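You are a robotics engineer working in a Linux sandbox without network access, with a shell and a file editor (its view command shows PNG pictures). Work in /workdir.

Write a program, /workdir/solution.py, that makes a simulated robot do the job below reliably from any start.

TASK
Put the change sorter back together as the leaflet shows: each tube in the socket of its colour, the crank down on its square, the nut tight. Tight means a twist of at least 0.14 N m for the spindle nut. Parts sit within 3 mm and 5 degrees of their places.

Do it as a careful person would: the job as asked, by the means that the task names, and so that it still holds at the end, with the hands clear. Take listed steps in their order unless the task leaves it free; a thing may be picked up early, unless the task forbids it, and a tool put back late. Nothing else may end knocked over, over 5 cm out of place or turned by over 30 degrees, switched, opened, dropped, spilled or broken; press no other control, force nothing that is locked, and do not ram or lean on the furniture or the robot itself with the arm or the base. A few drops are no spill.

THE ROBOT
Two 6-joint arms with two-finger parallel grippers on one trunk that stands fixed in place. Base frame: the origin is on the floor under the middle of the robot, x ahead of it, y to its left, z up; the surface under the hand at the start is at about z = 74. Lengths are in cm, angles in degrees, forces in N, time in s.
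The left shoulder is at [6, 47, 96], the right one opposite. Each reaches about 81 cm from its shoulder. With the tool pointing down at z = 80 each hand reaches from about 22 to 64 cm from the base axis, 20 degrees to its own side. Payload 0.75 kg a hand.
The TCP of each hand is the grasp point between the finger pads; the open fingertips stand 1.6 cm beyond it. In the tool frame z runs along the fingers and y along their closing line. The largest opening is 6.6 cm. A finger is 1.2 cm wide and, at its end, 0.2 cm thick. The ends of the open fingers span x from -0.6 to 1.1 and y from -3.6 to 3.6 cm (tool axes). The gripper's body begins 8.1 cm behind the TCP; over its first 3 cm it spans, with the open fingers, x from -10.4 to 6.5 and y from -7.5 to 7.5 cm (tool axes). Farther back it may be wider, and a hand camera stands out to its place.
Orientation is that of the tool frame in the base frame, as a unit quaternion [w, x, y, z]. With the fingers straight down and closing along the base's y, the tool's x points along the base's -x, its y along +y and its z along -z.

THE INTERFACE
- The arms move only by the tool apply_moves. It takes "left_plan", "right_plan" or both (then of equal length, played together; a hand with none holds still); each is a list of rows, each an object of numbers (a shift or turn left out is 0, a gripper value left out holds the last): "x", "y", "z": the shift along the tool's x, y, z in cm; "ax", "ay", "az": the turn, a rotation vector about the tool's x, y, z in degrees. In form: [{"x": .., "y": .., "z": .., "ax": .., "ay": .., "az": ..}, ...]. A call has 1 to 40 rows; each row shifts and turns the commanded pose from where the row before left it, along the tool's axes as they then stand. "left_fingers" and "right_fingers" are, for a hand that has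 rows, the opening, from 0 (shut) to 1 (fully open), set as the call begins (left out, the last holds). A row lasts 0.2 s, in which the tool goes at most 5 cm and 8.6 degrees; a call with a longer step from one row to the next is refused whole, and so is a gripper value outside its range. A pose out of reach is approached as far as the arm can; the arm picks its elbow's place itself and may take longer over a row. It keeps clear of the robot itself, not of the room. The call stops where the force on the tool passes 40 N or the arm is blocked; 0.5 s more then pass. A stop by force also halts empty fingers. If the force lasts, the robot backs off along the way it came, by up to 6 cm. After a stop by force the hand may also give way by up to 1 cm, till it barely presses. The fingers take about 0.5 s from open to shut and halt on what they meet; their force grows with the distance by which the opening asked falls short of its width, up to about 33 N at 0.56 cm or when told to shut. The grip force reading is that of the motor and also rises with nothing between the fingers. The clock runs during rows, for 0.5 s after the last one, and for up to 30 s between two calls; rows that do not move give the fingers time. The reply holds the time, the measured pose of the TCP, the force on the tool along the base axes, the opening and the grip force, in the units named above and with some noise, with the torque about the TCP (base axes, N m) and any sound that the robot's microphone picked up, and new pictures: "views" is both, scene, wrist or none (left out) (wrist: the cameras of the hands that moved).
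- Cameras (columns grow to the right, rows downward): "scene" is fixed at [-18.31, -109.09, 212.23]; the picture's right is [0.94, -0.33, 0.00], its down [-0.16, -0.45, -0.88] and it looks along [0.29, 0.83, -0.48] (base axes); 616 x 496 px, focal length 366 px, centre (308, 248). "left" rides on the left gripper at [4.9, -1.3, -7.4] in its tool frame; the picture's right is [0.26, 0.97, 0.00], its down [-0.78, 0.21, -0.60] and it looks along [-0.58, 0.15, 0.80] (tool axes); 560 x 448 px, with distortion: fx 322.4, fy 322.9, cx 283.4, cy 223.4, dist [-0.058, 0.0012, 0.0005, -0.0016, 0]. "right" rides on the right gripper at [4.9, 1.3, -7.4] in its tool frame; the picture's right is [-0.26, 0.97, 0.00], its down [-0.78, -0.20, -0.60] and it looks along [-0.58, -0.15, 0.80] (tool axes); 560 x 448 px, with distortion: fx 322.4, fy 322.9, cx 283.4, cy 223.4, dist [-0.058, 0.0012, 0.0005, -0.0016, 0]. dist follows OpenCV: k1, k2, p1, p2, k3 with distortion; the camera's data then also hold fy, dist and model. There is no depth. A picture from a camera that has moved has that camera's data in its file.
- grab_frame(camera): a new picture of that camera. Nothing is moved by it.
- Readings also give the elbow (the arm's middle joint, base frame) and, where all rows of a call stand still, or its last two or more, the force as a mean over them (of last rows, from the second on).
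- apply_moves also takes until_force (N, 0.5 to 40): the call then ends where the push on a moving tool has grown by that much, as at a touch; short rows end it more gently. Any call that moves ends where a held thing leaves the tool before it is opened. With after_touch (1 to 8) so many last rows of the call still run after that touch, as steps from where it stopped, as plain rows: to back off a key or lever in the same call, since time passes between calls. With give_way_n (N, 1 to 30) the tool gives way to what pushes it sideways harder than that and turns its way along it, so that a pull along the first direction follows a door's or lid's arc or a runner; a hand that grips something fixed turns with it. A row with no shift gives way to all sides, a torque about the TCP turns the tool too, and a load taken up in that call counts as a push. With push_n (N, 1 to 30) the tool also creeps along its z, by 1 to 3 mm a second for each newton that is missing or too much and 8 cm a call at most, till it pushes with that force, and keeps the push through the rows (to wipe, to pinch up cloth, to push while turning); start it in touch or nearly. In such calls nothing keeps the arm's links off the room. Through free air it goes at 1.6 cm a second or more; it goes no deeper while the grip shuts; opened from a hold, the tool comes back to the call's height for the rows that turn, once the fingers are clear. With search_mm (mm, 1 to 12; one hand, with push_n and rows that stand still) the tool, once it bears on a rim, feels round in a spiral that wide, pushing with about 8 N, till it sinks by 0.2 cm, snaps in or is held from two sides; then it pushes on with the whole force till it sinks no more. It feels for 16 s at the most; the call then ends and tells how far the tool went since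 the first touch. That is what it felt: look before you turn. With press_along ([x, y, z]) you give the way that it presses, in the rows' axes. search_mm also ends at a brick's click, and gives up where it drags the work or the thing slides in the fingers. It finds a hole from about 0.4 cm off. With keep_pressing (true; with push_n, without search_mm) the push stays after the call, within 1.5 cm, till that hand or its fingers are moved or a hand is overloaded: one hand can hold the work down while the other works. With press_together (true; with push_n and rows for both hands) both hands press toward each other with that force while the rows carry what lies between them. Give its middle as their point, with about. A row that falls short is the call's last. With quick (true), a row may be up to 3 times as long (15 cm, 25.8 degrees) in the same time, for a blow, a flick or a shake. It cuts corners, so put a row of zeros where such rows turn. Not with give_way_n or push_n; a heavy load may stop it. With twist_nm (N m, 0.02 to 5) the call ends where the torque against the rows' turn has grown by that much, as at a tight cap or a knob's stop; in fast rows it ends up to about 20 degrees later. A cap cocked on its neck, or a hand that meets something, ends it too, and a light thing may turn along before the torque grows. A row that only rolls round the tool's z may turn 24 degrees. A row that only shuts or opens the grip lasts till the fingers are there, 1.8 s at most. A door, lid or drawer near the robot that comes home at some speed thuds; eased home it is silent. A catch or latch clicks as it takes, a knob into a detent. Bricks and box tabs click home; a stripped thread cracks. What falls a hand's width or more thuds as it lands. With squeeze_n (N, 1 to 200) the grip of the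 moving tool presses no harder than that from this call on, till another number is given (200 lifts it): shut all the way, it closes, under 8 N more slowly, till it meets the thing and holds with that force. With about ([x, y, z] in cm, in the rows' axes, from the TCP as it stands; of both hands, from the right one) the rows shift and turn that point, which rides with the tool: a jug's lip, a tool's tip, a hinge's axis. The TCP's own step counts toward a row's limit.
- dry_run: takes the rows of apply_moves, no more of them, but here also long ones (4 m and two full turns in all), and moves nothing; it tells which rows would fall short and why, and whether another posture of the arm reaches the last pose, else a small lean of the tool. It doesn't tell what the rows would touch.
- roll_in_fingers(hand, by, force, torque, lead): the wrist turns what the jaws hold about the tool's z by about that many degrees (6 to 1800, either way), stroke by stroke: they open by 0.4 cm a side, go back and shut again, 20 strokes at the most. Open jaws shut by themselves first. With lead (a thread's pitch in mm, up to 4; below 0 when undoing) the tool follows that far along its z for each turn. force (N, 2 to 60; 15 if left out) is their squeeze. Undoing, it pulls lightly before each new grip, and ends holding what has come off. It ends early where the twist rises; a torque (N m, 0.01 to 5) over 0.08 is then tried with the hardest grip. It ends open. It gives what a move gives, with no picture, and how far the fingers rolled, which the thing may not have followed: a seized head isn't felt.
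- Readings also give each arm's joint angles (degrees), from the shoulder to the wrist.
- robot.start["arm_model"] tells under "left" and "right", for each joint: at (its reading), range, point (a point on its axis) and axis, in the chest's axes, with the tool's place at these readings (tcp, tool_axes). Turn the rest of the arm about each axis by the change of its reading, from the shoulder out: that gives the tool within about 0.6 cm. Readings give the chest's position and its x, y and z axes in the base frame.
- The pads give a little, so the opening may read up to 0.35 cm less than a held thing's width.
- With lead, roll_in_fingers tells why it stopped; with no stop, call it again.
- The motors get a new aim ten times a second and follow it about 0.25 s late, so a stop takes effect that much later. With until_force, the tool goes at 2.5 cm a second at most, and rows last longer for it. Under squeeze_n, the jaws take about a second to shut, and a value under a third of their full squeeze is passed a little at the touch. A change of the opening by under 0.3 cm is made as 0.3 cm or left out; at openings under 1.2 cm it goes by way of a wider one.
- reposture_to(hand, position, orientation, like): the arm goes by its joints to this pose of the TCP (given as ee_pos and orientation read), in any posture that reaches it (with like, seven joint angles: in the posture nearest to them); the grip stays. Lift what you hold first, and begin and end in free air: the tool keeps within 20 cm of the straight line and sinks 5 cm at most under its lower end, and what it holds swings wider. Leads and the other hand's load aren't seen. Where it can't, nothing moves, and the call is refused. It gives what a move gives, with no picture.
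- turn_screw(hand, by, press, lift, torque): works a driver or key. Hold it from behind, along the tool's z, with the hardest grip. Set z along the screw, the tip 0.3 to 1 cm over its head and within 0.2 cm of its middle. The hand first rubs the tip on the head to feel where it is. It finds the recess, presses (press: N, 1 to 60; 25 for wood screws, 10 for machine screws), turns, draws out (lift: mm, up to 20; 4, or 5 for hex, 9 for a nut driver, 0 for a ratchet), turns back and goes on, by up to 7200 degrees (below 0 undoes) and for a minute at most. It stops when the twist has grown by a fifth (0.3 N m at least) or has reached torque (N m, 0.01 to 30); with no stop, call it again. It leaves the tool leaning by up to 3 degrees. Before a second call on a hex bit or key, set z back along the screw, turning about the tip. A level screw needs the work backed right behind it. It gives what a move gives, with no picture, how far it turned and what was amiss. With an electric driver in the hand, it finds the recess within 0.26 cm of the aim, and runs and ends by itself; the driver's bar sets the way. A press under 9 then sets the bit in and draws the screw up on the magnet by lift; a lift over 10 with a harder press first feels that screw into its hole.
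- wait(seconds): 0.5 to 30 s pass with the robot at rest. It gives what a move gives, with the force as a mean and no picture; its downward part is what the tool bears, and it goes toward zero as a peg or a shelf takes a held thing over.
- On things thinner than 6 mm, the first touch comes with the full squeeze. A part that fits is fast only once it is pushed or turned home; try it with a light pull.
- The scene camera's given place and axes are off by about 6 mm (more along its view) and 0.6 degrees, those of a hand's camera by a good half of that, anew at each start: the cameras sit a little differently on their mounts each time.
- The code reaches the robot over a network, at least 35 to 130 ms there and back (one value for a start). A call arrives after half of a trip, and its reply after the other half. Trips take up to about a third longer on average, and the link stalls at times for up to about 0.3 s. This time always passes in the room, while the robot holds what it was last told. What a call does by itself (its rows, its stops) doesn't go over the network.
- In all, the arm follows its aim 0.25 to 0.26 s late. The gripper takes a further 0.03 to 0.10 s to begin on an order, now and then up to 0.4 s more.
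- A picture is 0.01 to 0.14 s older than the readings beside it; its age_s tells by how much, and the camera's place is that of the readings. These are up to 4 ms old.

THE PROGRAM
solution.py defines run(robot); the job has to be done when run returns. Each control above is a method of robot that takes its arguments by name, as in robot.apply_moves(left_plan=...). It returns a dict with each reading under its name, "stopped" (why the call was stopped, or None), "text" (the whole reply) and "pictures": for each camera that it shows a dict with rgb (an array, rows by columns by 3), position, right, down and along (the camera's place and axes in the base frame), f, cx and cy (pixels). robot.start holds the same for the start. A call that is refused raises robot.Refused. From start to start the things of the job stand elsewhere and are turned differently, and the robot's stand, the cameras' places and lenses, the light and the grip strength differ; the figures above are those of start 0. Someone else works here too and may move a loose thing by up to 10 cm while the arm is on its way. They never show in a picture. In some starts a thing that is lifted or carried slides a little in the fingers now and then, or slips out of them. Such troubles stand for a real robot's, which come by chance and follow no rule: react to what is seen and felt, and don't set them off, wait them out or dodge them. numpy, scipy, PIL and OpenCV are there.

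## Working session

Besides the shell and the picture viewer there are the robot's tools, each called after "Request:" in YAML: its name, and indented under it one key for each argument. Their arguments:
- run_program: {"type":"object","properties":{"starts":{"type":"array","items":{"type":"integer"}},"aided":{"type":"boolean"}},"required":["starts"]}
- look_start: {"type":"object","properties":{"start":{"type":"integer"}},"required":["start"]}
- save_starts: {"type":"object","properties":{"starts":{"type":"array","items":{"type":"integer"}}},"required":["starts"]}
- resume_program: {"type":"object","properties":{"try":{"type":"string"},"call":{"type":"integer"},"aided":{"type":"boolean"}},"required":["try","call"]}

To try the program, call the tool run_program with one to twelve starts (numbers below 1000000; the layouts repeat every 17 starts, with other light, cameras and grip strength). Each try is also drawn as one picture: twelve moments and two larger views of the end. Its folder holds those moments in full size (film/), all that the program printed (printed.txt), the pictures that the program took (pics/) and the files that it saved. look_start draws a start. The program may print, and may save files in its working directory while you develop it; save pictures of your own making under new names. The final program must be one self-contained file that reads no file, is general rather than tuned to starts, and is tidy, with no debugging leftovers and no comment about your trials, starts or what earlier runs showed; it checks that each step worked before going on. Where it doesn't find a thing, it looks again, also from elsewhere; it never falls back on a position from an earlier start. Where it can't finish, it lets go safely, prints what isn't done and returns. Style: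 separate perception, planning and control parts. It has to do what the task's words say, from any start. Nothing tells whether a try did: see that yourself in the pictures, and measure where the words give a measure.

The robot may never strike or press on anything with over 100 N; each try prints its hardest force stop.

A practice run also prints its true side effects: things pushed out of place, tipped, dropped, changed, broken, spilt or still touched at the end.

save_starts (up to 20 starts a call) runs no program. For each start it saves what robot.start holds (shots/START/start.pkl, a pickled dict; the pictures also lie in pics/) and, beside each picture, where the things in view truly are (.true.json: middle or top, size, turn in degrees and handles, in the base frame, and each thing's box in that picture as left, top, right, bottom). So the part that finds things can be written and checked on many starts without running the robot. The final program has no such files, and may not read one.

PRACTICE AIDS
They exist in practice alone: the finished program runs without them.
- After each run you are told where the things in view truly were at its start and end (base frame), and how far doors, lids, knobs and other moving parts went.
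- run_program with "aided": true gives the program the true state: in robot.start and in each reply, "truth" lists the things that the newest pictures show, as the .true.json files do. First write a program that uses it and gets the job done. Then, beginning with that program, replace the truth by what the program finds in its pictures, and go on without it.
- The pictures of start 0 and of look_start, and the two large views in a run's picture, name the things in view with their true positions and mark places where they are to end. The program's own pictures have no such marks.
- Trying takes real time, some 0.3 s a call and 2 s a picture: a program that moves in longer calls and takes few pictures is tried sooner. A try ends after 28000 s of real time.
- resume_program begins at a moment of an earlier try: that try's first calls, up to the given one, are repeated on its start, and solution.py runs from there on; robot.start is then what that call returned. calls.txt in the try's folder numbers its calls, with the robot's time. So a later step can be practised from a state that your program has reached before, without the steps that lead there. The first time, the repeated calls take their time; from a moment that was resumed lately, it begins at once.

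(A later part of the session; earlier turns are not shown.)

```bash
cd /workdir; cat src/d_world.py
```

```text
# =============================================================================
# Perception: where the hands and the parts truly are
# =============================================================================

TABLE_LEVEL = 74.0
WORK_AREA = np.array([[16, -56], [86, 62]])
TABLE_SPOTS = np.array([(x, y, 0) for x in np.arange(19, 83, 3.0) for y in np.arange(-52, 58, 3.0)])


def covariance(lengths, angles):
    """Covariance of a twist with these standard deviations."""
    return np.diag(np.r_[np.broadcast_to(lengths, 3), np.radians(np.broadcast_to(angles, 3))] ** 2)


def on_table(length, angle, pose=np.eye(4)):
    """Covariance of a part at this pose that may slide and turn on the table."""
    tilt = 0.05 if is_standing(pose) else 3
    carry = np.kron(np.eye(2), pose[:3, :3].T)
    return carry @ covariance((length, length, tilt / 20), (tilt, tilt, angle)) @ carry.T


def upright(pose):
    """The pose stood upright at z = 0."""
    return shift(*pose[:2, 3]) @ turn('z', yaw_of(pose))


def is_standing(pose):
    """Whether a part at this pose over the table stands on it as it should."""
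    return lean_of(pose) < 5 and abs(pose[2, 3]) < 0.2


class World:
    """A Kalman filter over the errors of both arms and the poses of the parts.

    Each pose is kept in the frame of its holder: the table, a hand or another part.
    """

    OFFSETS = np.array([1.3, 0.6, 0.6, 2.7, 2.2, 3.2])
    GIVE = np.array([0, 0.4, 0.6, 0.3, 0.3, 0])
    FLEX = np.array([0.1, 0.1, 0.12, 0.15, 0.15, 0.15])
    FLEX_TRAVEL = 40.0
    MODEL_ERROR = covariance(0.012, 0.12)
    TIP_ERROR = covariance((1.0, 1.0, 0.25), 90)       # how far the TCP is from where it is read

    def __init__(self, start):
        cameras = [hand + ' camera' for hand in HANDS]
        sizes = {**dict.fromkeys(HANDS, 18), **dict.fromkeys(['table', *cameras, *PARTS], 6)}
        ends = np.cumsum(list(sizes.values()))
        self.slots = {name: slice(end - size, end) for (name, size), end in zip(sizes.items(), ends)}
        self.spread = np.zeros((ends[-1],) * 2)
        self.linkages = {hand: Linkage(hand) for hand in HANDS}
        self.holders, self.poses, self.joints, self.openings = {}, {}, {}, {}
        self.put('table', None, shift(z=TABLE_LEVEL), covariance((0, 0, 0.3), 0))
        for hand, camera in zip(HANDS, cameras):
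            self.put(camera, hand, CAMERA_MOUNT[hand], covariance(0.25, 0.4))
            self.joints[hand] = read_joints(hand, start)
            self._block(hand)[:] = np.diag(np.r_[self.OFFSETS, self.GIVE, self.FLEX] ** 2)
            self.observe(None, hand, self.pose(hand), np.linalg.inv(self.TIP_ERROR))
        self.read(start)

    def _block(self, name):
        return self.spread[self.slots[name], self.slots[name]]

    def _map(self, name, rows):
        """Makes the errors of one name this linear function of all the errors."""
        change = np.eye(len(self.spread))
        change[self.slots[name]] = rows
        self.spread = change @ self.spread @ change.T

    def read(self, reply):
        """Takes in the readings of a reply."""
        for hand in HANDS:
            joints = read_joints(hand, reply)
            kept = np.exp(-np.abs(joints - self.joints[hand]).max() / self.FLEX_TRAVEL)
            self.linkages[hand].errors[2] *= kept
            self._map(hand, np.eye(len(self.spread))[self.slots[hand]] * np.repeat([1, 1, kept], 6)[:, None])
            self._block(hand)[12:, 12:] += np.diag(self.FLEX ** 2) * (1 - kept ** 2)
            self.joints[hand], self.openings[hand] = joints, reply[hand + '_gripper_width']

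    def locate(self, name):
        """A pose in the base frame, and the twist there that each of the errors gives it."""
        motion = np.zeros((6, len(self.spread)))
        if name is None:
            return np.eye(4), motion
        if name in HANDS:
            frames, pose = self.linkages[name].chain(self.joints[name])
            twists = joint_twists(frames)
            motion[:, self.slots[name]] = np.hstack([twists, twists * joint_loads(self.joints[name]), twists])
        else:
            holder, motion = self.locate(self.holders[name])
            pose = holder @ self.poses[name]
            motion[:, self.slots[name]] = adjoint(pose)
        return pose, motion

    def between(self, frame, name):
        """A pose in the frame of another, and the twist in its own axes that each error gives it."""
        (origin, origin_motion), (pose, motion) = self.locate(frame), self.locate(name)
        return inverse(origin) @ pose, adjoint(inverse(pose)) @ (motion - origin_motion)

    def pose(self, name, frame=None):
        return self.between(frame, name)[0]

    def doubt(self, name, frame=None):
        """Covariance of a pose in the frame of another."""
        motion = self.between(frame, name)[1]
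        return motion @ self.spread @ motion.T

    def knows(self, name):
        """Whether the place of a thing, and of all that holds it, is known."""
        return name is None or name in HANDS or (name in self.holders and self.knows(self.holders[name]))

    def parts(self):
        return [name for name in PARTS if self.knows(name)]

    def put(self, name, holder, pose, spread):
        self.holders[name], self.poses[name] = holder, pose
        self._map(name, 0)
        self._block(name)[:] = spread

    def forget(self, name):
        del self.holders[name], self.poses[name]

    def loosen(self, name, spread):
        self._block(name)[:] += spread

    def unsettle(self, share):
        """Doubts the arms' errors and the base's place anew, by this share of the doubt at the start."""
        for hand in HANDS:
            self._block(hand)[:6, :6] += np.diag(share * self.OFFSETS) ** 2
        self.loosen('table', covariance((0, 0, 0.3 * share), 0))
        self.loosen('base', on_table(share, 3 * share))

    def play(self, name, slide, give=0.0):
        """Covariance of how a held part slides and swings on the pads, and how they give."""
        carry = adjoint(inverse(self.poses[name]) @ shift(z=0.7))
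        return carry @ covariance((slide, give, slide), (10 * give, 25 * slide, 10 * give)) @ carry.T

    def hand_over(self, name, holder, spread):
        """Gives a part, where it is, to another holder."""
        self.poses[name], motion = self.between(holder, name)
        self.holders[name] = holder
        self._map(name, motion)
        self.loosen(name, spread)

    def observe(self, frame, name, pose, information, gradient=0):
        """Takes in what is known of a pose in the frame of another."""
        total, identity = np.zeros(len(self.spread)), np.eye(len(self.spread))
        for _ in range(3):
            estimate, motion = self.between(frame, name)
            pull = motion.T @ (gradient - information @ pose_twist(inverse(pose) @ estimate))
            damping = np.linalg.inv(identity + self.spread @ motion.T @ information @ motion)
            step = damping @ (self.spread @ pull - total)
            total += step
            for hand in HANDS:
                self.linkages[hand].errors += step[self.slots[hand]].reshape(3, 6)
            for body in self.poses:
                self.poses[body] = self.poses[body] @ twist_pose(step[self.slots[body]])
        spread = damping @ self.spread
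        self.spread = (spread + spread.T) / 2

    def take_in(self, hand, name, sighting, error=MODEL_ERROR):
        """Takes in a sighting by a hand's camera, which may be off by an error of this covariance."""
        share = np.linalg.inv(np.eye(6) + sighting.information @ error)
        self.observe(hand + ' camera', name, sighting.pose, share @ sighting.information, share @ sighting.gradient)

    def balls(self, hand):
        """Centres and radii of balls that cover an arm, without its fingers."""
        return self.linkages[hand].balls(self.joints[hand], BODY_BALLS)


def is_good(seen):
    return seen is not None and seen.edges > 0.42 and seen.colours > np.interp(seen.edges, [0.45, 0.6], [0.5, 0.25])


def is_bad(seen):
    if seen.shown < 0.55:
        return seen.shown > 0.3 and seen.edges < 0.25
    return seen.edges < 0.4 or (seen.edges < 0.55 and seen.colours < 0.25)


def worth_of(seen):
    return seen.edges * seen.colours * seen.shown ** 0.3


def bearing_error(shape, pose):
    """Covariance of a sighting of a body at this pose in a camera's frame, of which only the bearing is trusted."""
    middle, error = shift(*shape.centre), covariance(0.05, 3)
    sight = inverse(pose @ middle)[:3, 3]
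    error[:3, :3] += np.outer(sight, sight) * 0.03 ** 2
    return adjoint(middle) @ error @ adjoint(middle).T


def in_line_with(shape, pose, bodies):
    """Those of the bodies, in a camera's frame, that may hide some of a body at this pose."""
    middle, chosen = transform(pose, shape.centre[None])[0], []
    for body, place in bodies:
        centre = transform(place, body.centre[None])[0]
        nearest = middle * np.clip(centre @ middle / (middle @ middle), 0, 1)
        if np.linalg.norm(centre - nearest) < shape.radius + body.radius:
            chosen.append((body, place))
    return chosen


class Search:
    """Seeks a lost part in any pose, on the table or on other things, in pictures from different places."""

    # camera: its pose over the table; rays: to the patches of the part's key colour; areas: theirs, at 1 cm;
    # channels: how blue the bare table looks, the saturation and the brightness, each by a telling difference.
    View = namedtuple('View', 'picture camera rays areas channels')
    # host: what holds the part, if it has fallen into a seat, else the table.
    Fit = namedtuple('Fit', 'worth pose host sure')
    CAMERA_ERROR, GUESS_ERROR = covariance(0.12, 0.3), covariance(0.3, 4)

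    def __init__(self, world, name, random):
        self.world, self.part, self.random = world, PARTS[name], random
        self.seats = [SEATS[name], STAND_SEAT] if name == 'shield' else [SEATS[name]]
        self.origin = self.focus = transform(world.pose(name, 'table'), self.part.shape.centre[None])[0]
        self.views, self.bodies, self.leads = [], [], []
        rolls = range(0, 360 if self.part.symmetry == 360 else 181, 30)
        pitches = (0, -22, 22) if self.part.symmetry > 90 else (0,)
        self.turns = np.array([turn('z', yaw) @ turn('y', pitch) @ turn('x', roll)
                               for yaw, pitch, roll in product(range(0, 360, 20), pitches, rolls)])

    def likely_places(self, count):
        """Points over the table, round and under the focus, at which to look for the part."""
        return np.c_[self.random.normal(self.focus[:2], 4.5, (count, 2)),
                     self.random.uniform(1, self.focus[2] + 2, count)]

    def others(self, view, pose):
        """The known parts that may hide the lost one at this pose, in the camera's frame."""
        table = inverse(view.camera)
        return in_line_with(self.part.shape, table @ pose, [(shape, table @ place) for shape, place in self.bodies])

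    def room(self, points):
        """Least distance from the points to the table and to the known parts."""
        return min(points[:, 2].min(),
                   *(shape.distance(transform(inverse(pose), points)).min() for shape, pose in self.bodies))

    def view_of(self, picture):
        camera = self.world.pose(picture.hand + ' camera', 'table')
        bare = np.isinf(picture.cover).astype(np.uint8)
        for shape, pose in self.bodies:
            points = transform(inverse(camera) @ pose, shape.samples)
            if unit(points)[:, 2].max() > 0.55:
                cv2.fillConvexPoly(bare, cv2.convexHull(picture.lens.project(points).astype(np.int32)), 0)
        bare = cv2.erode(bare, np.ones((7, 7), np.uint8))
        middles, areas = (np.concatenate([column[:6] for column in columns]) for columns in
                          zip(picture.blobs(self.part.key[0]), picture.blobs(self.part.key[0], bare)))
        red, green, blue = cv2.split(cv2.GaussianBlur(picture.image, (0, 0), 1.5))
        channels = cv2.merge([np.where(bare, (blue - red) / (red + green + blue + 1e-3), np.nan) / 0.012,
                              picture.hsv[..., 1] / 0.06, np.log(picture.hsv[..., 2] + 0.02) / 0.5])
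        return self.View(picture, camera, unit(picture.lens.rays(middles)) @ camera[:3, :3].T,
                         areas / picture.lens.focal.prod(), channels)

    def seeds(self):
        """Points, with their covariances, at which the newest rays cross earlier ones; the likeliest first."""
        new, slack, crossings = self.views[0], self.part.key[2] + 0.2, []
        for old in self.views[1:]:
            eyes = np.array([new.camera[:3, 3], old.camera[:3, 3]])
            for i, j in product(range(len(new.rays)), range(len(old.rays))):
                rays = np.array([new.rays[i], old.rays[j]])
                across = np.eye(3) - rays[:, None] * rays[:, :, None]
                doubt = np.linalg.pinv(across.sum(0))
                point = doubt @ np.einsum('kij,kj->i', across, eyes)
                miss = np.linalg.norm(across[0] @ (point - eyes[0]))
                shares = np.array([new.areas[i], old.areas[j]]) * ((point - eyes) ** 2).sum(1) / self.part.patch
                if (rays[0] @ rays[1] < 0.98 and miss < 1.5 * slack and -2 < point[2] < 24 and shares.max() > 0.1
                        and (point[:2] > WORK_AREA[0] - 5).all() and (point[:2] < WORK_AREA[1] + 5).all()):
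                    cost = (miss / slack + np.abs(np.log(shares)).mean() + abs(self.room(point[None]) - 1.5) / 3
                            + np.linalg.norm((point - self.origin)[:2]) / 12)
                    crossings.append((cost, point, doubt * slack ** 2))
        seeds = []
        for _, point, doubt in sorted(crossings, key=lambda crossing: crossing[0]):
            if all(np.linalg.norm(point - other) > 2 * slack for other, _ in seeds):
                seeds.append((point, doubt))
        return seeds[:3]

    def marks_worth(self, view, pose):
        """How well a picture shows the marks of the part at this pose; below 0 if they are lacking."""
        lens, pose, worth = view.picture.lens, inverse(view.camera) @ pose, 0
        for channel, higher, lower, normals in self.part.marks:
            points = transform(pose, np.array([higher, lower]))
            shown = (((unit(inverse(pose)[:3, 3] - higher) * normals).sum(1) > 0.4)
                     & lens.sees(points, view.picture.cover).all(0))
            first, second = sample(view.channels, lens.project(points))[..., channel]
            worth += 0.3 * np.nansum(np.clip(first - second - 0.25, -1, 1)[shown]) / max(shown.sum(), 4)
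        return worth

    def guesses(self, point, doubt):
        """The poses about a seed, with their covariances, that best match the newest picture."""
        shape, key, view = self.part.shape, shift(*self.part.key[1]), self.views[0]
        poses = shift(*point) @ self.turns @ inverse(key)
        lowest = transform(poses, shape.samples)[..., 2].min(1)
< truncated lines 296-304 >
...guess[0])[:16]]

    def refine(self, pose, spread, homes):
        """Fits a guess to all the pictures, twice over."""
        shape = self.part.shape
        for widening in (1, 0.3):
            doubt, sightings = widening * spread, []
            for view in self.views[::-1]:
                expected, doubt = inverse(view.camera) @ pose, doubt + self.CAMERA_ERROR
                others = self.others(view, pose)
                near, score = seek_outline(shape, expected, doubt, view.picture, others, self.random)
                seen = fit_outline(shape, near, expected, doubt, view.picture, others) if np.isfinite(score) else None
                sightings += [seen] if seen else []
                if is_good(seen):
                    pose, doubt = view.camera @ seen.pose, np.linalg.inv(np.linalg.inv(doubt) + seen.information)
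        marks = sum(self.marks_worth(view, pose) for view in self.views)
        worths = np.array([worth_of(seen) for seen in sightings if is_good(seen)])
        host = next((host for host, home in homes.items()
                     if gap(home, pose)[0] < 0.5 and lean_of(pose) < 8), 'table')
        marked = marks > 0.08 or not self.part.marks or host != 'table'
        sure = (worths > 0.36).sum() >= 2 if marked else marks >= 0 and (worths > 0.55).sum() >= 3
        self.log.append((marks, sightings))
        return self.Fit(marks + sum(map(worth_of, sightings)) + 0.03 * pose[2, 2], pose, host,
                        sure and not any(map(is_bad, sightings)))

    def add(self, picture):
        """Takes in a picture; returns the fit of the part, once it is sure."""
        world = self.world
        self.bodies = [(PARTS[name].shape, world.pose(name, 'table')) for name in world.parts()]
        self.views = [self.view_of(picture), *self.views[:2]]
        homes = {seat.host: world.pose(seat.host, 'table') @ seat.pose for seat in self.seats if world.knows(seat.host)}
        guesses = [(pose, self.GUESS_ERROR) for pose in (*homes.values(), *self.leads)]
        guesses += [guess for seed in self.seeds() for guess in self.guesses(*seed)]
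        self.log = []
        fits = [self.refine(*guess, homes) for guess in guesses]
        self.log = list(zip(fits, self.log))
        fits = [fit for fit in sorted(fits, key=lambda fit: -fit.worth)
                if fit.worth > 0.7 and abs(self.room(transform(fit.pose, self.part.shape.edges[:, :3]))) < 0.5]
        self.leads = [fit.pose for fit in fits[:3]]
        self.focus = transform(fits[0].pose, self.part.shape.centre[None])[0] if fits else self.origin
        return fits[0] if fits and fits[0].sure else None


class Vision:
    """Finds the parts in the hand cameras' pictures and keeps the world up to date."""

    ROUGH_LOOKS = 7

    def __init__(self, world, start):
        self.world = world
        self.lenses = {hand: Lens(start['pictures'][hand]) for hand in HANDS}
        self.greys = {hand: [] for hand in HANDS}
        self.misses = dict.fromkeys(PARTS, 0)
        self.last_poses = {'base': shift(45, 0, TABLE_LEVEL)}
        self.searches = {}
        self.fitted = {}        # the parts that are done, with the poses on the base in which they were left
        self.first_looks = []
        self.rough = True       # whether the cameras may still be so far off that an outline is easily mistaken
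        self.random = np.random.default_rng(0)
        world.put('shield', 'stand', STAND_SEAT.pose, covariance((0.3, 0.05, 0.03), (2, 0.3, 0.5)))
        self.log = []

    def develop(self, hand, data):
        """The picture that a hand's camera has just taken, by the table's colour in its first ones."""
        lens, rgb, greys, cover = self.lenses[hand], data['rgb'], self.greys[hand], self.cover(hand)
        if len(greys) < 5:
            spots = transform(self.world.pose('table', hand + ' camera'), TABLE_SPOTS[TABLE_SPOTS[:, 0] < 68])
            spots = spots[lens.sees(spots, cover) & (np.linalg.norm(spots, axis=1) > 25)]
            if len(spots) > 35:
                greys.append(np.median(sample(cv2.blur(rgb, (5, 5)), lens.project(spots)[None])[0], 0))
        return Picture(hand, lens, rgb, np.median(greys or rgb[np.isinf(cover)], 0), cover)

    def cover(self, hand):
        """Depth of the robot at each pixel of a hand's camera."""
        world, camera = self.world, hand + ' camera'
        centres, radii = world.balls(OTHER_HAND[hand])
        return self.lenses[hand].cover([(world.pose(each, camera), world.openings[each]) for each in HANDS], 3,
                                       zip(transform(inverse(world.pose(camera)), centres), radii))

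    def calibrate(self, picture):
        """Finds how the camera sits on its hand from the empty fingers."""
        world, hand = self.world, picture.hand
        fingers, expected = Fingers(world.openings[hand]), world.pose(hand, hand + ' camera')
        spread = world.doubt(hand, hand + ' camera') + World.MODEL_ERROR
        picture.cover = np.full_like(picture.cover, np.inf)
        pose, _ = seek_outline(fingers, expected, spread, picture, (), self.random)
        sighting = fit_outline(fingers, pose, expected, spread, picture, (), (12, 6, 3))
        if sighting and sighting.edges > 0.5:
            world.take_in(hand, hand, sighting)
        picture.cover = self.cover(hand)

    def others(self, picture, name, pose):
        """The parts that may hide some of a part at this pose, in the camera's frame."""
        world = self.world
        places = {other: world.pose(other, picture.hand + ' camera') for other in world.parts() if other != name}
        places.update({other: pose @ world.poses[other] for other in world.poses if world.holders[other] == name})
        return in_line_with(PARTS[name].shape, pose, [(PARTS[other].shape, place) for other, place in places.items()])

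    def sight(self, picture, name, slack=0):
        """Fits a known part to the picture, near where it is thought to be."""
        camera, shape = picture.hand + ' camera', PARTS[name].shape
        expected = self.world.pose(name, camera)
        spread = self.world.doubt(name, camera) + 4 * World.MODEL_ERROR + slack
        others = self.others(picture, name, expected)
        pose, score = seek_outline(shape, expected, spread, picture, others, self.random)
        return fit_outline(shape, pose, expected, spread, picture, others) if np.isfinite(score) else None

    def take_in(self, picture, name, seen):
        error = bearing_error(PARTS[name].shape, seen.pose) if self.rough else World.MODEL_ERROR
        self.world.take_in(picture.hand, name, seen, error)

    def track(self, picture, name):
        """Follows a part; tells if it is where it should be, or None if the picture cannot tell."""
        world = self.world
        if np.linalg.norm(world.pose(name, picture.hand + ' camera')[:3, 3]) > 62:
            return None
        seen = self.sight(picture, name)
        if seen is None or seen.shown < 0.12:
            return None
        if name not in self.fitted and (seen.edges < 0.58 or not is_good(seen)):
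            holder = world.holders[name]
            slack = (world.play(name, 0.3, 0.03) if holder in HANDS else
                     on_table(0.8, 6, world.poses[name]) if holder == 'table' else covariance(0.35, 5))
            loose = self.sight(picture, name, slack)
            if is_good(loose) and loose.shown > 0.3 and loose.edges > seen.edges + 0.09:
                world.loosen(name, slack)
                seen = loose
        self.log.append((picture.hand, name, seen))
        if is_good(seen):
            self.take_in(picture, name, seen)
            return True
        return False if is_bad(seen) else None

    def find_square(self, picture):
        """Finds how the disc is turned on the spindle, by its square; tells if the picture leaves no doubt."""
        world, camera = self.world, picture.hand + ' camera'
        pose, spread = world.pose('disc', camera), world.doubt('disc', camera) + covariance(0.06, (0.3, 0.3, 2))
        others = self.others(picture, 'disc', pose)
        sightings = [fit_outline(HUB_SQUARE, guess, guess, spread, picture, others)
                     for guess in pose @ turn('z', np.arange(-45, 45, 6))]
        turns = [(seen.edges, yaw_of(inverse(pose) @ seen.pose)) for seen in sightings if seen and seen.shown > 0.6]
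        edges, angle = max(turns, default=(0, 0))
        note('square', picture.hand, edges, angle, max([e for e, a in turns if abs(wrap(a - angle, 90)) > 7], default=0))
        if edges < 0.5 or any(other > edges - 0.12 for other, yaw in turns if abs(wrap(yaw - angle, 90)) > 7):
            return False
        world.poses['disc'] = world.poses['disc'] @ turn('z', angle)
        return True

    def seeds(self, picture, name, level):
        """Places at this level over the table, not yet taken, at which the picture shows a part's key colour."""
        world, colour = self.world, PARTS[name].key[0]
        camera = world.pose(picture.hand + ' camera', 'table')
        middles, areas = picture.blobs(colour)
        rays = picture.lens.rays(middles) @ camera[:3, :3].T
        depths = (level - camera[2, 3]) / np.minimum(rays[:, 2], -1e-3)
        places = camera[:3, 3] + depths[:, None] * rays
        shares = areas * (depths / picture.lens.focal[0]) ** 2 / PARTS[name].patch
        usable = ((depths < 70) & (shares > 0.15) & (shares < 3.5)
                  & ((places[:, :2] > WORK_AREA[0]) & (places[:, :2] < WORK_AREA[1])).all(1))
        for other in world.parts():
            if other != name:
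                local, shape = transform(world.pose('table', other), places), PARTS[other].shape
                usable &= ((local < shape.low - 0.3) | (local > shape.high + 0.3))[:, :2].any(1)
        return places[usable][:4]

    def guesses(self, picture, name):
        """Poses on the table near which a part may stand; one that was lost may not have moved."""
        part, key = PARTS[name], np.array(PARTS[name].key[1])
        for place, yaw in product(self.seeds(picture, name, key[2]), range(0, part.symmetry, 20)):
            yield shift(*place) @ turn('z', yaw) @ shift(*-key)
        if name in self.last_poses:
            yield upright(self.last_poses[name])

    def discover(self, picture, name):
        """The best sighting of a part anywhere on the table."""
        part, camera = PARTS[name], picture.hand + ' camera'
        table, table_doubt = self.world.pose('table', camera), self.world.doubt('table', camera)
        key, slack, guesses = shift(*part.key[1]), part.key[2], []
        for guess in self.guesses(picture, name):
            carry, ray = adjoint(inverse(guess)), unit(inverse(table @ guess @ key)[:3, 3])
            free = carry @ table_doubt @ carry.T + on_table(30, 9, guess)
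            across = (np.eye(3) - np.outer(ray, ray)) @ adjoint(inverse(key))[:3] / slack
            spread = np.linalg.inv(np.linalg.inv(free) + across.T @ across)
            others = self.others(picture, name, table @ guess)
            guesses.append((*seek_outline(part.shape, table @ guess, spread, picture, others, self.random),
                            spread, others))
        sightings = []
        for pose, _, spread, others in sorted(guesses, key=lambda guess: -guess[1])[:3]:
            pose, _ = seek_outline(part.shape, pose, spread / 3, picture, others, self.random)
            sightings.append(fit_outline(part.shape, pose, pose, spread, picture, others))
        return max(filter(None, sightings), key=worth_of, default=None)

    def find(self, picture, name):
        """Seeks a part anywhere on the table; tells if it was found."""
        world, seen = self.world, self.discover(picture, name)
        shown, colours = (0.4, 0.5) if name == 'base' else (0.8, 0.7)
        if not is_good(seen) or seen.shown < shown or seen.colours < colours:
            return False
        world.put(name, 'table', upright(world.pose(picture.hand + ' camera', 'table') @ seen.pose), on_table(20, 30))
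        self.take_in(picture, name, seen)
        return True

    def retrieve(self, picture, name):
        """Goes on with the search for a lost part; tells if it was found."""
        fit = self.searches[name].add(picture)
        if fit:
            if fit.host == 'table' and is_standing(fit.pose):
                self.world.put(name, 'table', upright(fit.pose), on_table(0.3, 3))
            else:
                self.world.put(name, fit.host, self.world.pose('table', fit.host) @ fit.pose, covariance(0.2, 2.5))
            del self.searches[name]
            note('found', name, fit.host, fit.pose[:3, 3], 'z', fit.pose[:3, 2], 'yaw', yaw_of(fit.pose), fit.worth)
        return bool(fit)

    def lose(self, name):
        """Forgets where a part is; one that can be picked up may have come to lie in any pose."""
        note('lose', name)
        world = self.world
        poses = {each: world.pose(each) for each in world.parts()}
        if name in SEATS:
            self.searches[name] = Search(world, name, self.random)
        world.forget(name)
        self.last_poses.update({each: pose for each, pose in poses.items() if not world.knows(each)})
        self.misses[name] = 0

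    def update(self, pictures):
        """Follows the known parts and seeks the missing ones; returns the names of those seen."""
        world, verdicts = self.world, {}
        for picture in pictures:
            for name in PARTS:
                if world.knows(name):
                    verdicts.setdefault(name, []).append(self.track(picture, name))
                elif name not in (*world.poses, *self.searches) and (name == 'base' or world.knows('base')):
                    verdicts.setdefault(name, []).append(self.find(picture, name) or None)
            for name in list(self.searches) if world.knows('base') else ():
                verdicts.setdefault(name, []).append(self.retrieve(picture, name) or None)
        if 'rail' in self.fitted and any(verdicts.get('rail', ())):
            for name in ('base', *TUBES):       # the rail shows where these are, which it largely hides
                verdicts[name].append(True)
        for name, verdict in verdicts.items():
            self.misses[name] = 0 if any(verdict) else self.misses[name] + verdict.count(False)
        return {name for name, verdict in verdicts.items() if any(verdict)}

    def get_bearings(self, reply, pictures):
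        """Reads the pictures of one of the first looks; after the last, all of them again and in full trust."""
        for picture in pictures:
            self.calibrate(picture)
        self.first_looks.append((reply, pictures))
        seen = self.update(pictures)
        if len(self.first_looks) == self.ROUGH_LOOKS:
            self.rough, self.misses = False, dict.fromkeys(PARTS, 0)
            while self.first_looks:
                reply, pictures = self.first_looks.pop(0)
                self.world.read(reply)
                seen = self.update(pictures)
        return seen
```

```bash
cd /workdir; sed -n 290,306p src/d_world.py; cat src/j_assembly.py
```

```text
    def guesses(self, point, doubt):
        """The poses about a seed, with their covariances, that best match the newest picture."""
        shape, key, view = self.part.shape, shift(*self.part.key[1]), self.views[0]
        poses = shift(*point) @ self.turns @ inverse(key)
        lowest = transform(poses, shape.samples)[..., 2].min(1)
        guesses = []
        for pose in poses[lowest > -0.2 * shape.radius - 1.5 * doubt[2, 2] ** 0.5]:
            spread = covariance(0, 9)
            spread[:3, :3] = pose[:3, :3].T @ doubt @ pose[:3, :3]
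            spread = adjoint(key) @ spread @ adjoint(key).T
            near, score = seek_outline(shape, inverse(view.camera) @ pose, spread, view.picture,
                                       self.others(view, pose), self.random)
            guesses.append((score + self.marks_worth(view, view.camera @ near), view.camera @ near, spread))
        return [guess[1:] for guess in sorted(guesses, key=lambda guess: -guess[0])[:16]]

    def refine(self, pose, spread, homes):


# =============================================================================
# Control: the steps of the job
# =============================================================================

class Assembly:
    """Takes each part to its seat, in the leaflet's order."""

    ATTEMPTS, TRIES_TO_A_GRASP = 16, 3
    SHIELD_TIPS = np.arange(-48, 49, 6)

    def __init__(self, bench):
        self.bench, self.world = bench, bench.world

    def prepare(self):
        for arm in self.bench.arms.values():
            arm.take_over()
        self.bench.look(*HANDS)
        self.bench.survey()
        self.bench.front = min(self.bench.points_on(name, 200)[:, 0].min() for name in PARTS)

    def is_seated(self, name, seat):
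        """Whether a part is, as last seen, down on a seat all round."""
        if not (self.world.knows(name) and self.world.knows(seat.host)) or self.world.holders[name] in HANDS:
            return False
        part, offset = PARTS[name], inverse(seat.pose) @ self.world.pose(name, seat.host)
        offset = shift(z=np.clip(-offset[2, 3], 0, seat.thread)) @ offset
        level = part.key[1][2]
        points = [(0, 0, level), *product(*zip(part.shape.low[:2], part.shape.high[:2]), [level])]
        moves = transform(offset, np.array(points)) - points
        return (np.abs(moves[:, 2]).max() < 0.4 and np.linalg.norm(moves[0]) < 0.5
                and abs(wrap(yaw_of(offset), seat.turns)) < 10)

    def plan(self, name):
        """The transfer that takes a part to its seat, or nearer to it."""
        bench, world, seat = self.bench, self.world, SEATS[name]
        part, pose, obstacles = PARTS[name], world.pose(name), bench.obstacles(without=[name])
        linkages, fallen = world.linkages.values(), lean_of(pose) > FALLEN
        any_way = part._replace(grasps=[*part.grasps, *part.righting.grasps])
        if name == 'disc':
            seat = looking_ahead(linkages, world.pose(seat.host), seat, PARTS['crank'], SEATS['crank'])
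        task = pose, world.pose(seat.host), seat, obstacles
        if name == 'shield':
            task = linkages, any_way if fallen else part, *task, self.SHIELD_TIPS
            direct = plan_transfer(*task)
            if direct.cost < 25:
                return direct
            best = cheapest([direct, plan_passing(*task)])
            if best.hand is None and fallen:
                return plan_transfer(*task[:3], world.pose('stand'), STAND_SEAT, *task[5:])
            return best
        direct = plan_transfer(linkages, part, *task)
        if direct.cost < 9 and not fallen:
            return direct
        detour = NO_TRANSFER if fallen else plan_relay(linkages, part, *task, bench.random)
        if detour.hand is None and (fallen or direct.hand is None):
            detour = plan_righting(linkages, any_way, pose, obstacles, bench.random)
        return detour if detour.cost + 3 * (not fallen) < direct.cost else direct

    def take_hold(self, name, transfer):
        """Shuts the fingers on a part; returns its pose in the hand."""
        bench, world, hand, grasp = self.bench, self.world, transfer.hand, transfer.grasp
        arm, linkage, holder = bench.arms[hand], world.linkages[hand], world.holders[name]
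        note('pick', name, hand, transfer.cost, 'lean %.0f tip %.0f' % (180 - lean_of(grasp.pose), transfer.tip), transfer.seat and transfer.seat.host)

        def taken():
            return world.pose(name) @ transfer.offset @ tipping(grasp, transfer.tip)

        def tool(back):
            return taken() @ grasp.pose @ shift(z=-back)

        postures = linkage.solve(np.array([tool(APPROACH), tool(0)]))
        if holder not in HANDS:
            bench.make_way(hand, postures)
        if not bench.travel(hand, postures[0], grasp.opening, holder not in HANDS):
            raise Trouble(f'no way to the {name}')
        if name not in bench.look(hand):
            bench.vision.misses[name] += 1
            raise Trouble(f'the {name} is not where it was')
        if np.isinf(station_costs(linkage, [grasp], taken()[None], LIFT, bench.obstacles(without=[name]), leeway=0.2)):
            raise Trouble(f'the {name} has been moved')
        bench.glide(hand, tool(3.5))
        bench.look(hand)
        if bench.vision.misses[name]:
            raise Trouble(f'the {name} is not where it was')
        bench.settle(hand, tool(1.0), 0.15, tries=2)
        bench.glide(hand, tool(0), 0.4, learn=False)
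        miss = pose_twist(inverse(world.pose(hand)) @ tool(0)) * [1, 0, 1, 0, 1, 0]
        if transfer.tip:
            if lean_of(world.pose(name)) > FALLEN:
                arm.shut(10)
            x, y, z = ((world.pose(name) @ transfer.offset - taken()) @ grasp.hinge)[:3, 3]
            bench.glide(hand, shift(x, y, max(z, 0)) @ tool(0), 0.5, learn=False)
        arm.shut()
        note('grip', name, arm.opening, grasp.width, miss)
        if not max(grasp.width - 0.6, 0.08) < arm.opening < grasp.width + 0.35:
            bench.vision.misses[name] += 1
            raise Trouble(f'the fingers missed the {name}')
        return twist_pose(miss) @ inverse(grasp.pose)

    def pick(self, name, transfer):
        """Takes hold of a part and lifts it clear."""
        bench, world, hand, grasp = self.bench, self.world, transfer.hand, transfer.grasp
        holder = world.holders[name]
        world.put(name, hand, self.take_hold(name, transfer), 0)
        pivot = adjoint(shift(*grasp.pose[:3, 3]))
        world.loosen(name, world.play(name, 0.15, 0.04) + pivot @ covariance(0, (0, 0, PARTS[name].swivel)) @ pivot.T)
        if holder in HANDS:
            bench.arms[holder].set_fingers(grasp.opening)
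            bench.back_off(holder)
        else:
            way = world.pose(name) @ grasp.hinge if transfer.tip else np.eye(4)
            bench.glide(hand, shift(*LIFT * way[:3, 2]) @ world.pose(hand), 1.0)
        bench.look(hand)

    def pass_on(self, name, meeting, transfer):
        """Holds a part out at this pose, where the other hand takes it."""
        giver = self.world.holders[name]
        if not self.bench.travel(giver, self.world.linkages[giver].solve(meeting @ self.world.pose(giver, name))):
            raise Trouble(f'no way to pass the {name} on')
        self.bench.look(giver)
        self.pick(name, transfer)

    def deliver(self, name, seat):
        """Takes a held part to a seat; if its grasp is no good for that, back to the table."""
        delivery = Delivery(self.bench, name, seat)
        if np.isinf(delivery.cost):
            delivery = Delivery(self.bench, name, self.parking(name))
        delivery.approach()
        checkpoint('hover ' + name)
        try:
            delivery.insert()
        except Trouble as trouble:
            note('trouble in seat', trouble)
            if self.grips(delivery.hand, name):
                delivery.rise_to(rise_over(delivery.seat))
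                raise
        delivery.release()
        self.confirm(delivery)

    def confirm(self, delivery):
        """Looks, if need be from several sides, whether a part has gone into its place."""
        bench, name = self.bench, delivery.name
        seen = name in bench.look(*delivery.cameras)
        for hand in (delivery.hand, OTHER_HAND[delivery.hand], delivery.hand):
            note('released', name, seen, pose_twist(delivery.offset()), self.is_seated(name, delivery.seat))
            if seen and (delivery.seat.host == 'table' or self.is_seated(name, delivery.seat)):
                return
            delivery.expect(0.5)
            seen = bench.inspect(hand, name)
        if not seen:
            bench.vision.lose(name)

    def parking(self, name):
        """A seat where a held part can be left."""
        if name == 'shield':
            return STAND_SEAT
        part, obstacles = PARTS[name], self.bench.obstacles(without=[name])
        seats = table_seats(part, (*part.righting.tilts, *part.righting.sides), obstacles, self.bench.random, 20)
        linkage = self.world.linkages[self.world.holders[name]]
        parked = plan_set_down(linkage, grasp_on(self.world, name), seats, obstacles)
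        if np.isinf(parked.cost):
            raise Trouble(f'no room to set the {name} down')
        return parked.seat

    def grips(self, hand, name):
        thinnest = min(grasp.width for grasp in (*PARTS[name].grasps, *PARTS[name].righting.grasps))
        return self.bench.arms[hand].opening > max(thinnest - 0.6, 0.08)

    def recover(self):
        """Brings the hands, and what is known of them, back to a safe state."""
        bench, world = self.bench, self.world
        for hand, arm in bench.arms.items():
            arm.hold()
            for name in bench.held(hand):
                if not self.grips(hand, name):
                    bench.vision.lose(name)
            room = bench.obstacles().arm_clearance(world.linkages[hand], arm.joints, bench.carried(hand))
            if room < 1.5 and not bench.held(hand):
                arm.set_fingers(min(arm.opening + 1.0, FULL_OPENING))
                bench.back_off(hand)

    def drag(self, drag):
        """Draws the base along by one of its posts."""
        bench, world, hand = self.bench, self.world, drag.transfer.hand
        bench.make_way(hand, world.linkages[hand].solve(drag.places @ drag.transfer.grasp.pose))
        self.take_hold('base', drag.transfer)
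        grip = world.pose(hand, 'base')
        try:
            if gap(world.pose('base'), drag.places[0])[0] > 0.8:
                raise Trouble('the base has been moved')
            tools = world.pose('base') @ inverse(drag.places[0]) @ drag.places @ grip
            bench.arms[hand].follow(bench.reach(hand, tools), learn=False)
            note('dragged', pose_twist(inverse(tools[-1]) @ world.pose(hand)), bench.arms[hand].reply[hand + '_force'])
            bench.glide(hand, world.pose(hand), learn=False)
        finally:
            world.put('base', 'table', upright(world.pose(hand) @ inverse(grip)), on_table(1.0, 5))
            bench.arms[hand].set_fingers(drag.transfer.grasp.opening)
            bench.back_off(hand)
        if not bench.inspect(hand, 'base'):
            bench.vision.lose('base')
        note('base', world.knows('base') and pose_twist(inverse(drag.places[-1]) @ world.pose('base')))

    def clear_away(self, name, places):
        """Moves a part to a spot on the table that the base does not pass on its way through these places."""
        obstacles = self.bench.obstacles(without=[name])
        # Hung under the table, the base takes up the spots and hinders no hand.
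        obstacles.bodies += [(PARTS['base'].shape, place @ DOWN) for place in places[::-3]]
        transfer = plan_righting(self.world.linkages.values(), PARTS[name], self.world.pose(name),
                                 obstacles, self.bench.random)
        if transfer.hand is None:
            raise Trouble(f'no room for the {name}')
        self.pick(name, transfer)
        self.deliver(name, transfer.seat)

    def load(self):
        """The base and the parts on it, by name, as bodies in its frame."""
        return {name: (PARTS[name].shape, self.world.pose(name, 'base')) for name in self.world.parts()
                if 'base' in (name, self.world.holders[name])}

    def move_base(self, ease):
        """Draws the base nearer and round if this measure of its pose is below 0."""
        bench, world = self.bench, self.world
        for _ in range(self.ATTEMPTS):
            try:
                bench.survey()
                note('facing', world.pose('base')[:2, 3], yaw_of(world.pose('base')), ease(world.pose('base')))
                if ease(world.pose('base')) > 0:
                    return
                for name in bench.held('left') + bench.held('right'):
                    self.deliver(name, self.parking(name))
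                bench.survey()
                load = self.load()
                loose = {name: (PARTS[name].shape, world.pose(name)) for name in SEATS if name not in (*load, 'shield')}
                drag = plan_drag(world.linkages.values(), world.pose('base'), ease, load.values(), loose,
                                 bench.obstacles(without=[*load, *loose]))
                if drag.places is None:
                    return
                if drag.blockers:
                    self.clear_away(drag.blockers[0], drag.places)
                else:
                    self.drag(drag)
            except Trouble as trouble:
                print(f'While moving the base: {trouble}.')
                note('trouble', trouble)
                self.recover()

    def bring_within_reach(self, name):
        """Looks again at a part that offers no grasp and, if it lies on the base, moves the base for it."""
        bench, world, part = self.bench, self.world, PARTS[name]
        if not bench.inspect('left' if world.pose(name)[1, 3] > 0 else 'right', name):
            return
        middle = transform(world.pose(name, 'base'), part.shape.centre[None])[0]
        if (np.abs(middle) < PARTS['base'].shape.high).all() and 'rail' not in bench.vision.fitted:
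            world.hand_over(name, 'base', 0)
            others = Obstacles(0, [body for other, body in self.load().items() if other != name])
            self.move_base(ease_of_rider(world.linkages.values(), part, world.pose(name, 'base'), others))

    def find_square(self):
        """Looks how the disc stands, since it turns freely on the spindle."""
        bench, world = self.bench, self.world
        points = transform(world.pose('disc'), HUB_SQUARE.samples)
        hands = sorted(HANDS, key=lambda hand: np.linalg.norm(world.pose(hand)[:3, 3] - points[0]))
        for hand, may_stay in zip([*hands[:1], *hands], (True, False, False)):
            if bench.view(hand, points, np.ones(len(points)), NEAR_VIEW._replace(may_stay=may_stay)):
                bench.look(hand)
                if bench.vision.find_square(bench.pictures[0]):
                    return

    def fit(self, name):
        """Works on a part, from wherever it is found to be, until it is seen in its seat."""
        bench, world, seat, tries = self.bench, self.world, SEATS[name], 0
        for _ in range(self.ATTEMPTS):
            try:
                bench.survey()
                if self.is_seated(name, SEATS[name]):
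                    world.hand_over(name, SEATS[name].host, 0)
                    if SEATS[name].thread:
                        Tightening(bench).run()
                    bench.vision.fitted[name] = world.pose(name, 'base')
                    return
                if name in TUBES:
                    self.move_base(ease_of_seats)
                if world.holders[name] not in HANDS:
                    if name == 'crank':
                        self.find_square()
                    transfer = self.plan(name)
                    if transfer.hand is None:
                        self.bring_within_reach(name)
                        raise Trouble('there was no grasp for it')
                    seat, tries = transfer.seat, 0
                    self.pick(name, transfer)
                    if transfer.passing:
                        self.pass_on(name, *transfer.passing)
                if tries:
                    world.unsettle(0.3)
                tries += 1
                self.deliver(name, seat if tries <= self.TRIES_TO_A_GRASP else self.parking(name))
            except Trouble as trouble:
                print(f'While fitting the {name}: {trouble}.')
                note('trouble', trouble)
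                self.recover()
        raise Defeat(f'the {name} could not be fitted')

    def centre_crank(self):
        """Puts the crank square on the disc again if it has been turned since it was fitted."""
        turned = yaw_of(inverse(self.bench.vision.fitted['crank']) @ self.world.pose('crank', 'base'))
        note('crank turned', turned)
        for _ in range(3 if abs(turned) > 2 else 0):
            try:
                self.bench.survey()
                return Centring(self.bench).run()
            except Trouble as trouble:
                print(f'While centring the crank: {trouble}.')
                self.recover()

    def withdraw(self):
        """Sets down what the hands still hold, and takes them clear of the work."""
        self.bench.wary = False
        for _ in range(3):
            try:
                self.recover()
                for hand in HANDS:
                    for name in self.bench.held(hand):
                        self.deliver(name, self.parking(name))
                if all([self.bench.rest(hand) for hand in HANDS]):
                    return
            except Trouble as trouble:
                print(f'While clearing the hands: {trouble}.')

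    def run(self):
        """Does the job as far as it can; returns the parts that are not fitted."""
        pending = list(SEATS)
        try:
            self.prepare()
            checkpoint('surveyed')
            self.move_base(ease_of_seats)
            pending[:len(TUBES)] = plan_order(self.world.linkages.values(), self.world.pose('base'))
            for name in list(pending):
                self.fit(name)
                pending.remove(name)
                checkpoint('done ' + name)
            self.centre_crank()
            for hand in HANDS:
                self.bench.inspect(hand, 'base')
        except (Trouble, Defeat) as reason:
            print(f'Stopped: {reason}.')
        self.withdraw()
        return [name for name, seat in SEATS.items()
                if name in pending or self.bench.vision.misses[name] > 2 or not self.is_seated(name, seat)]


def run(robot):
    undone = Assembly(Workbench(robot)).run()
    print('Not done: ' + ', '.join(undone) + '.' if undone else 'The change sorter is together and its nut is tight.')
```

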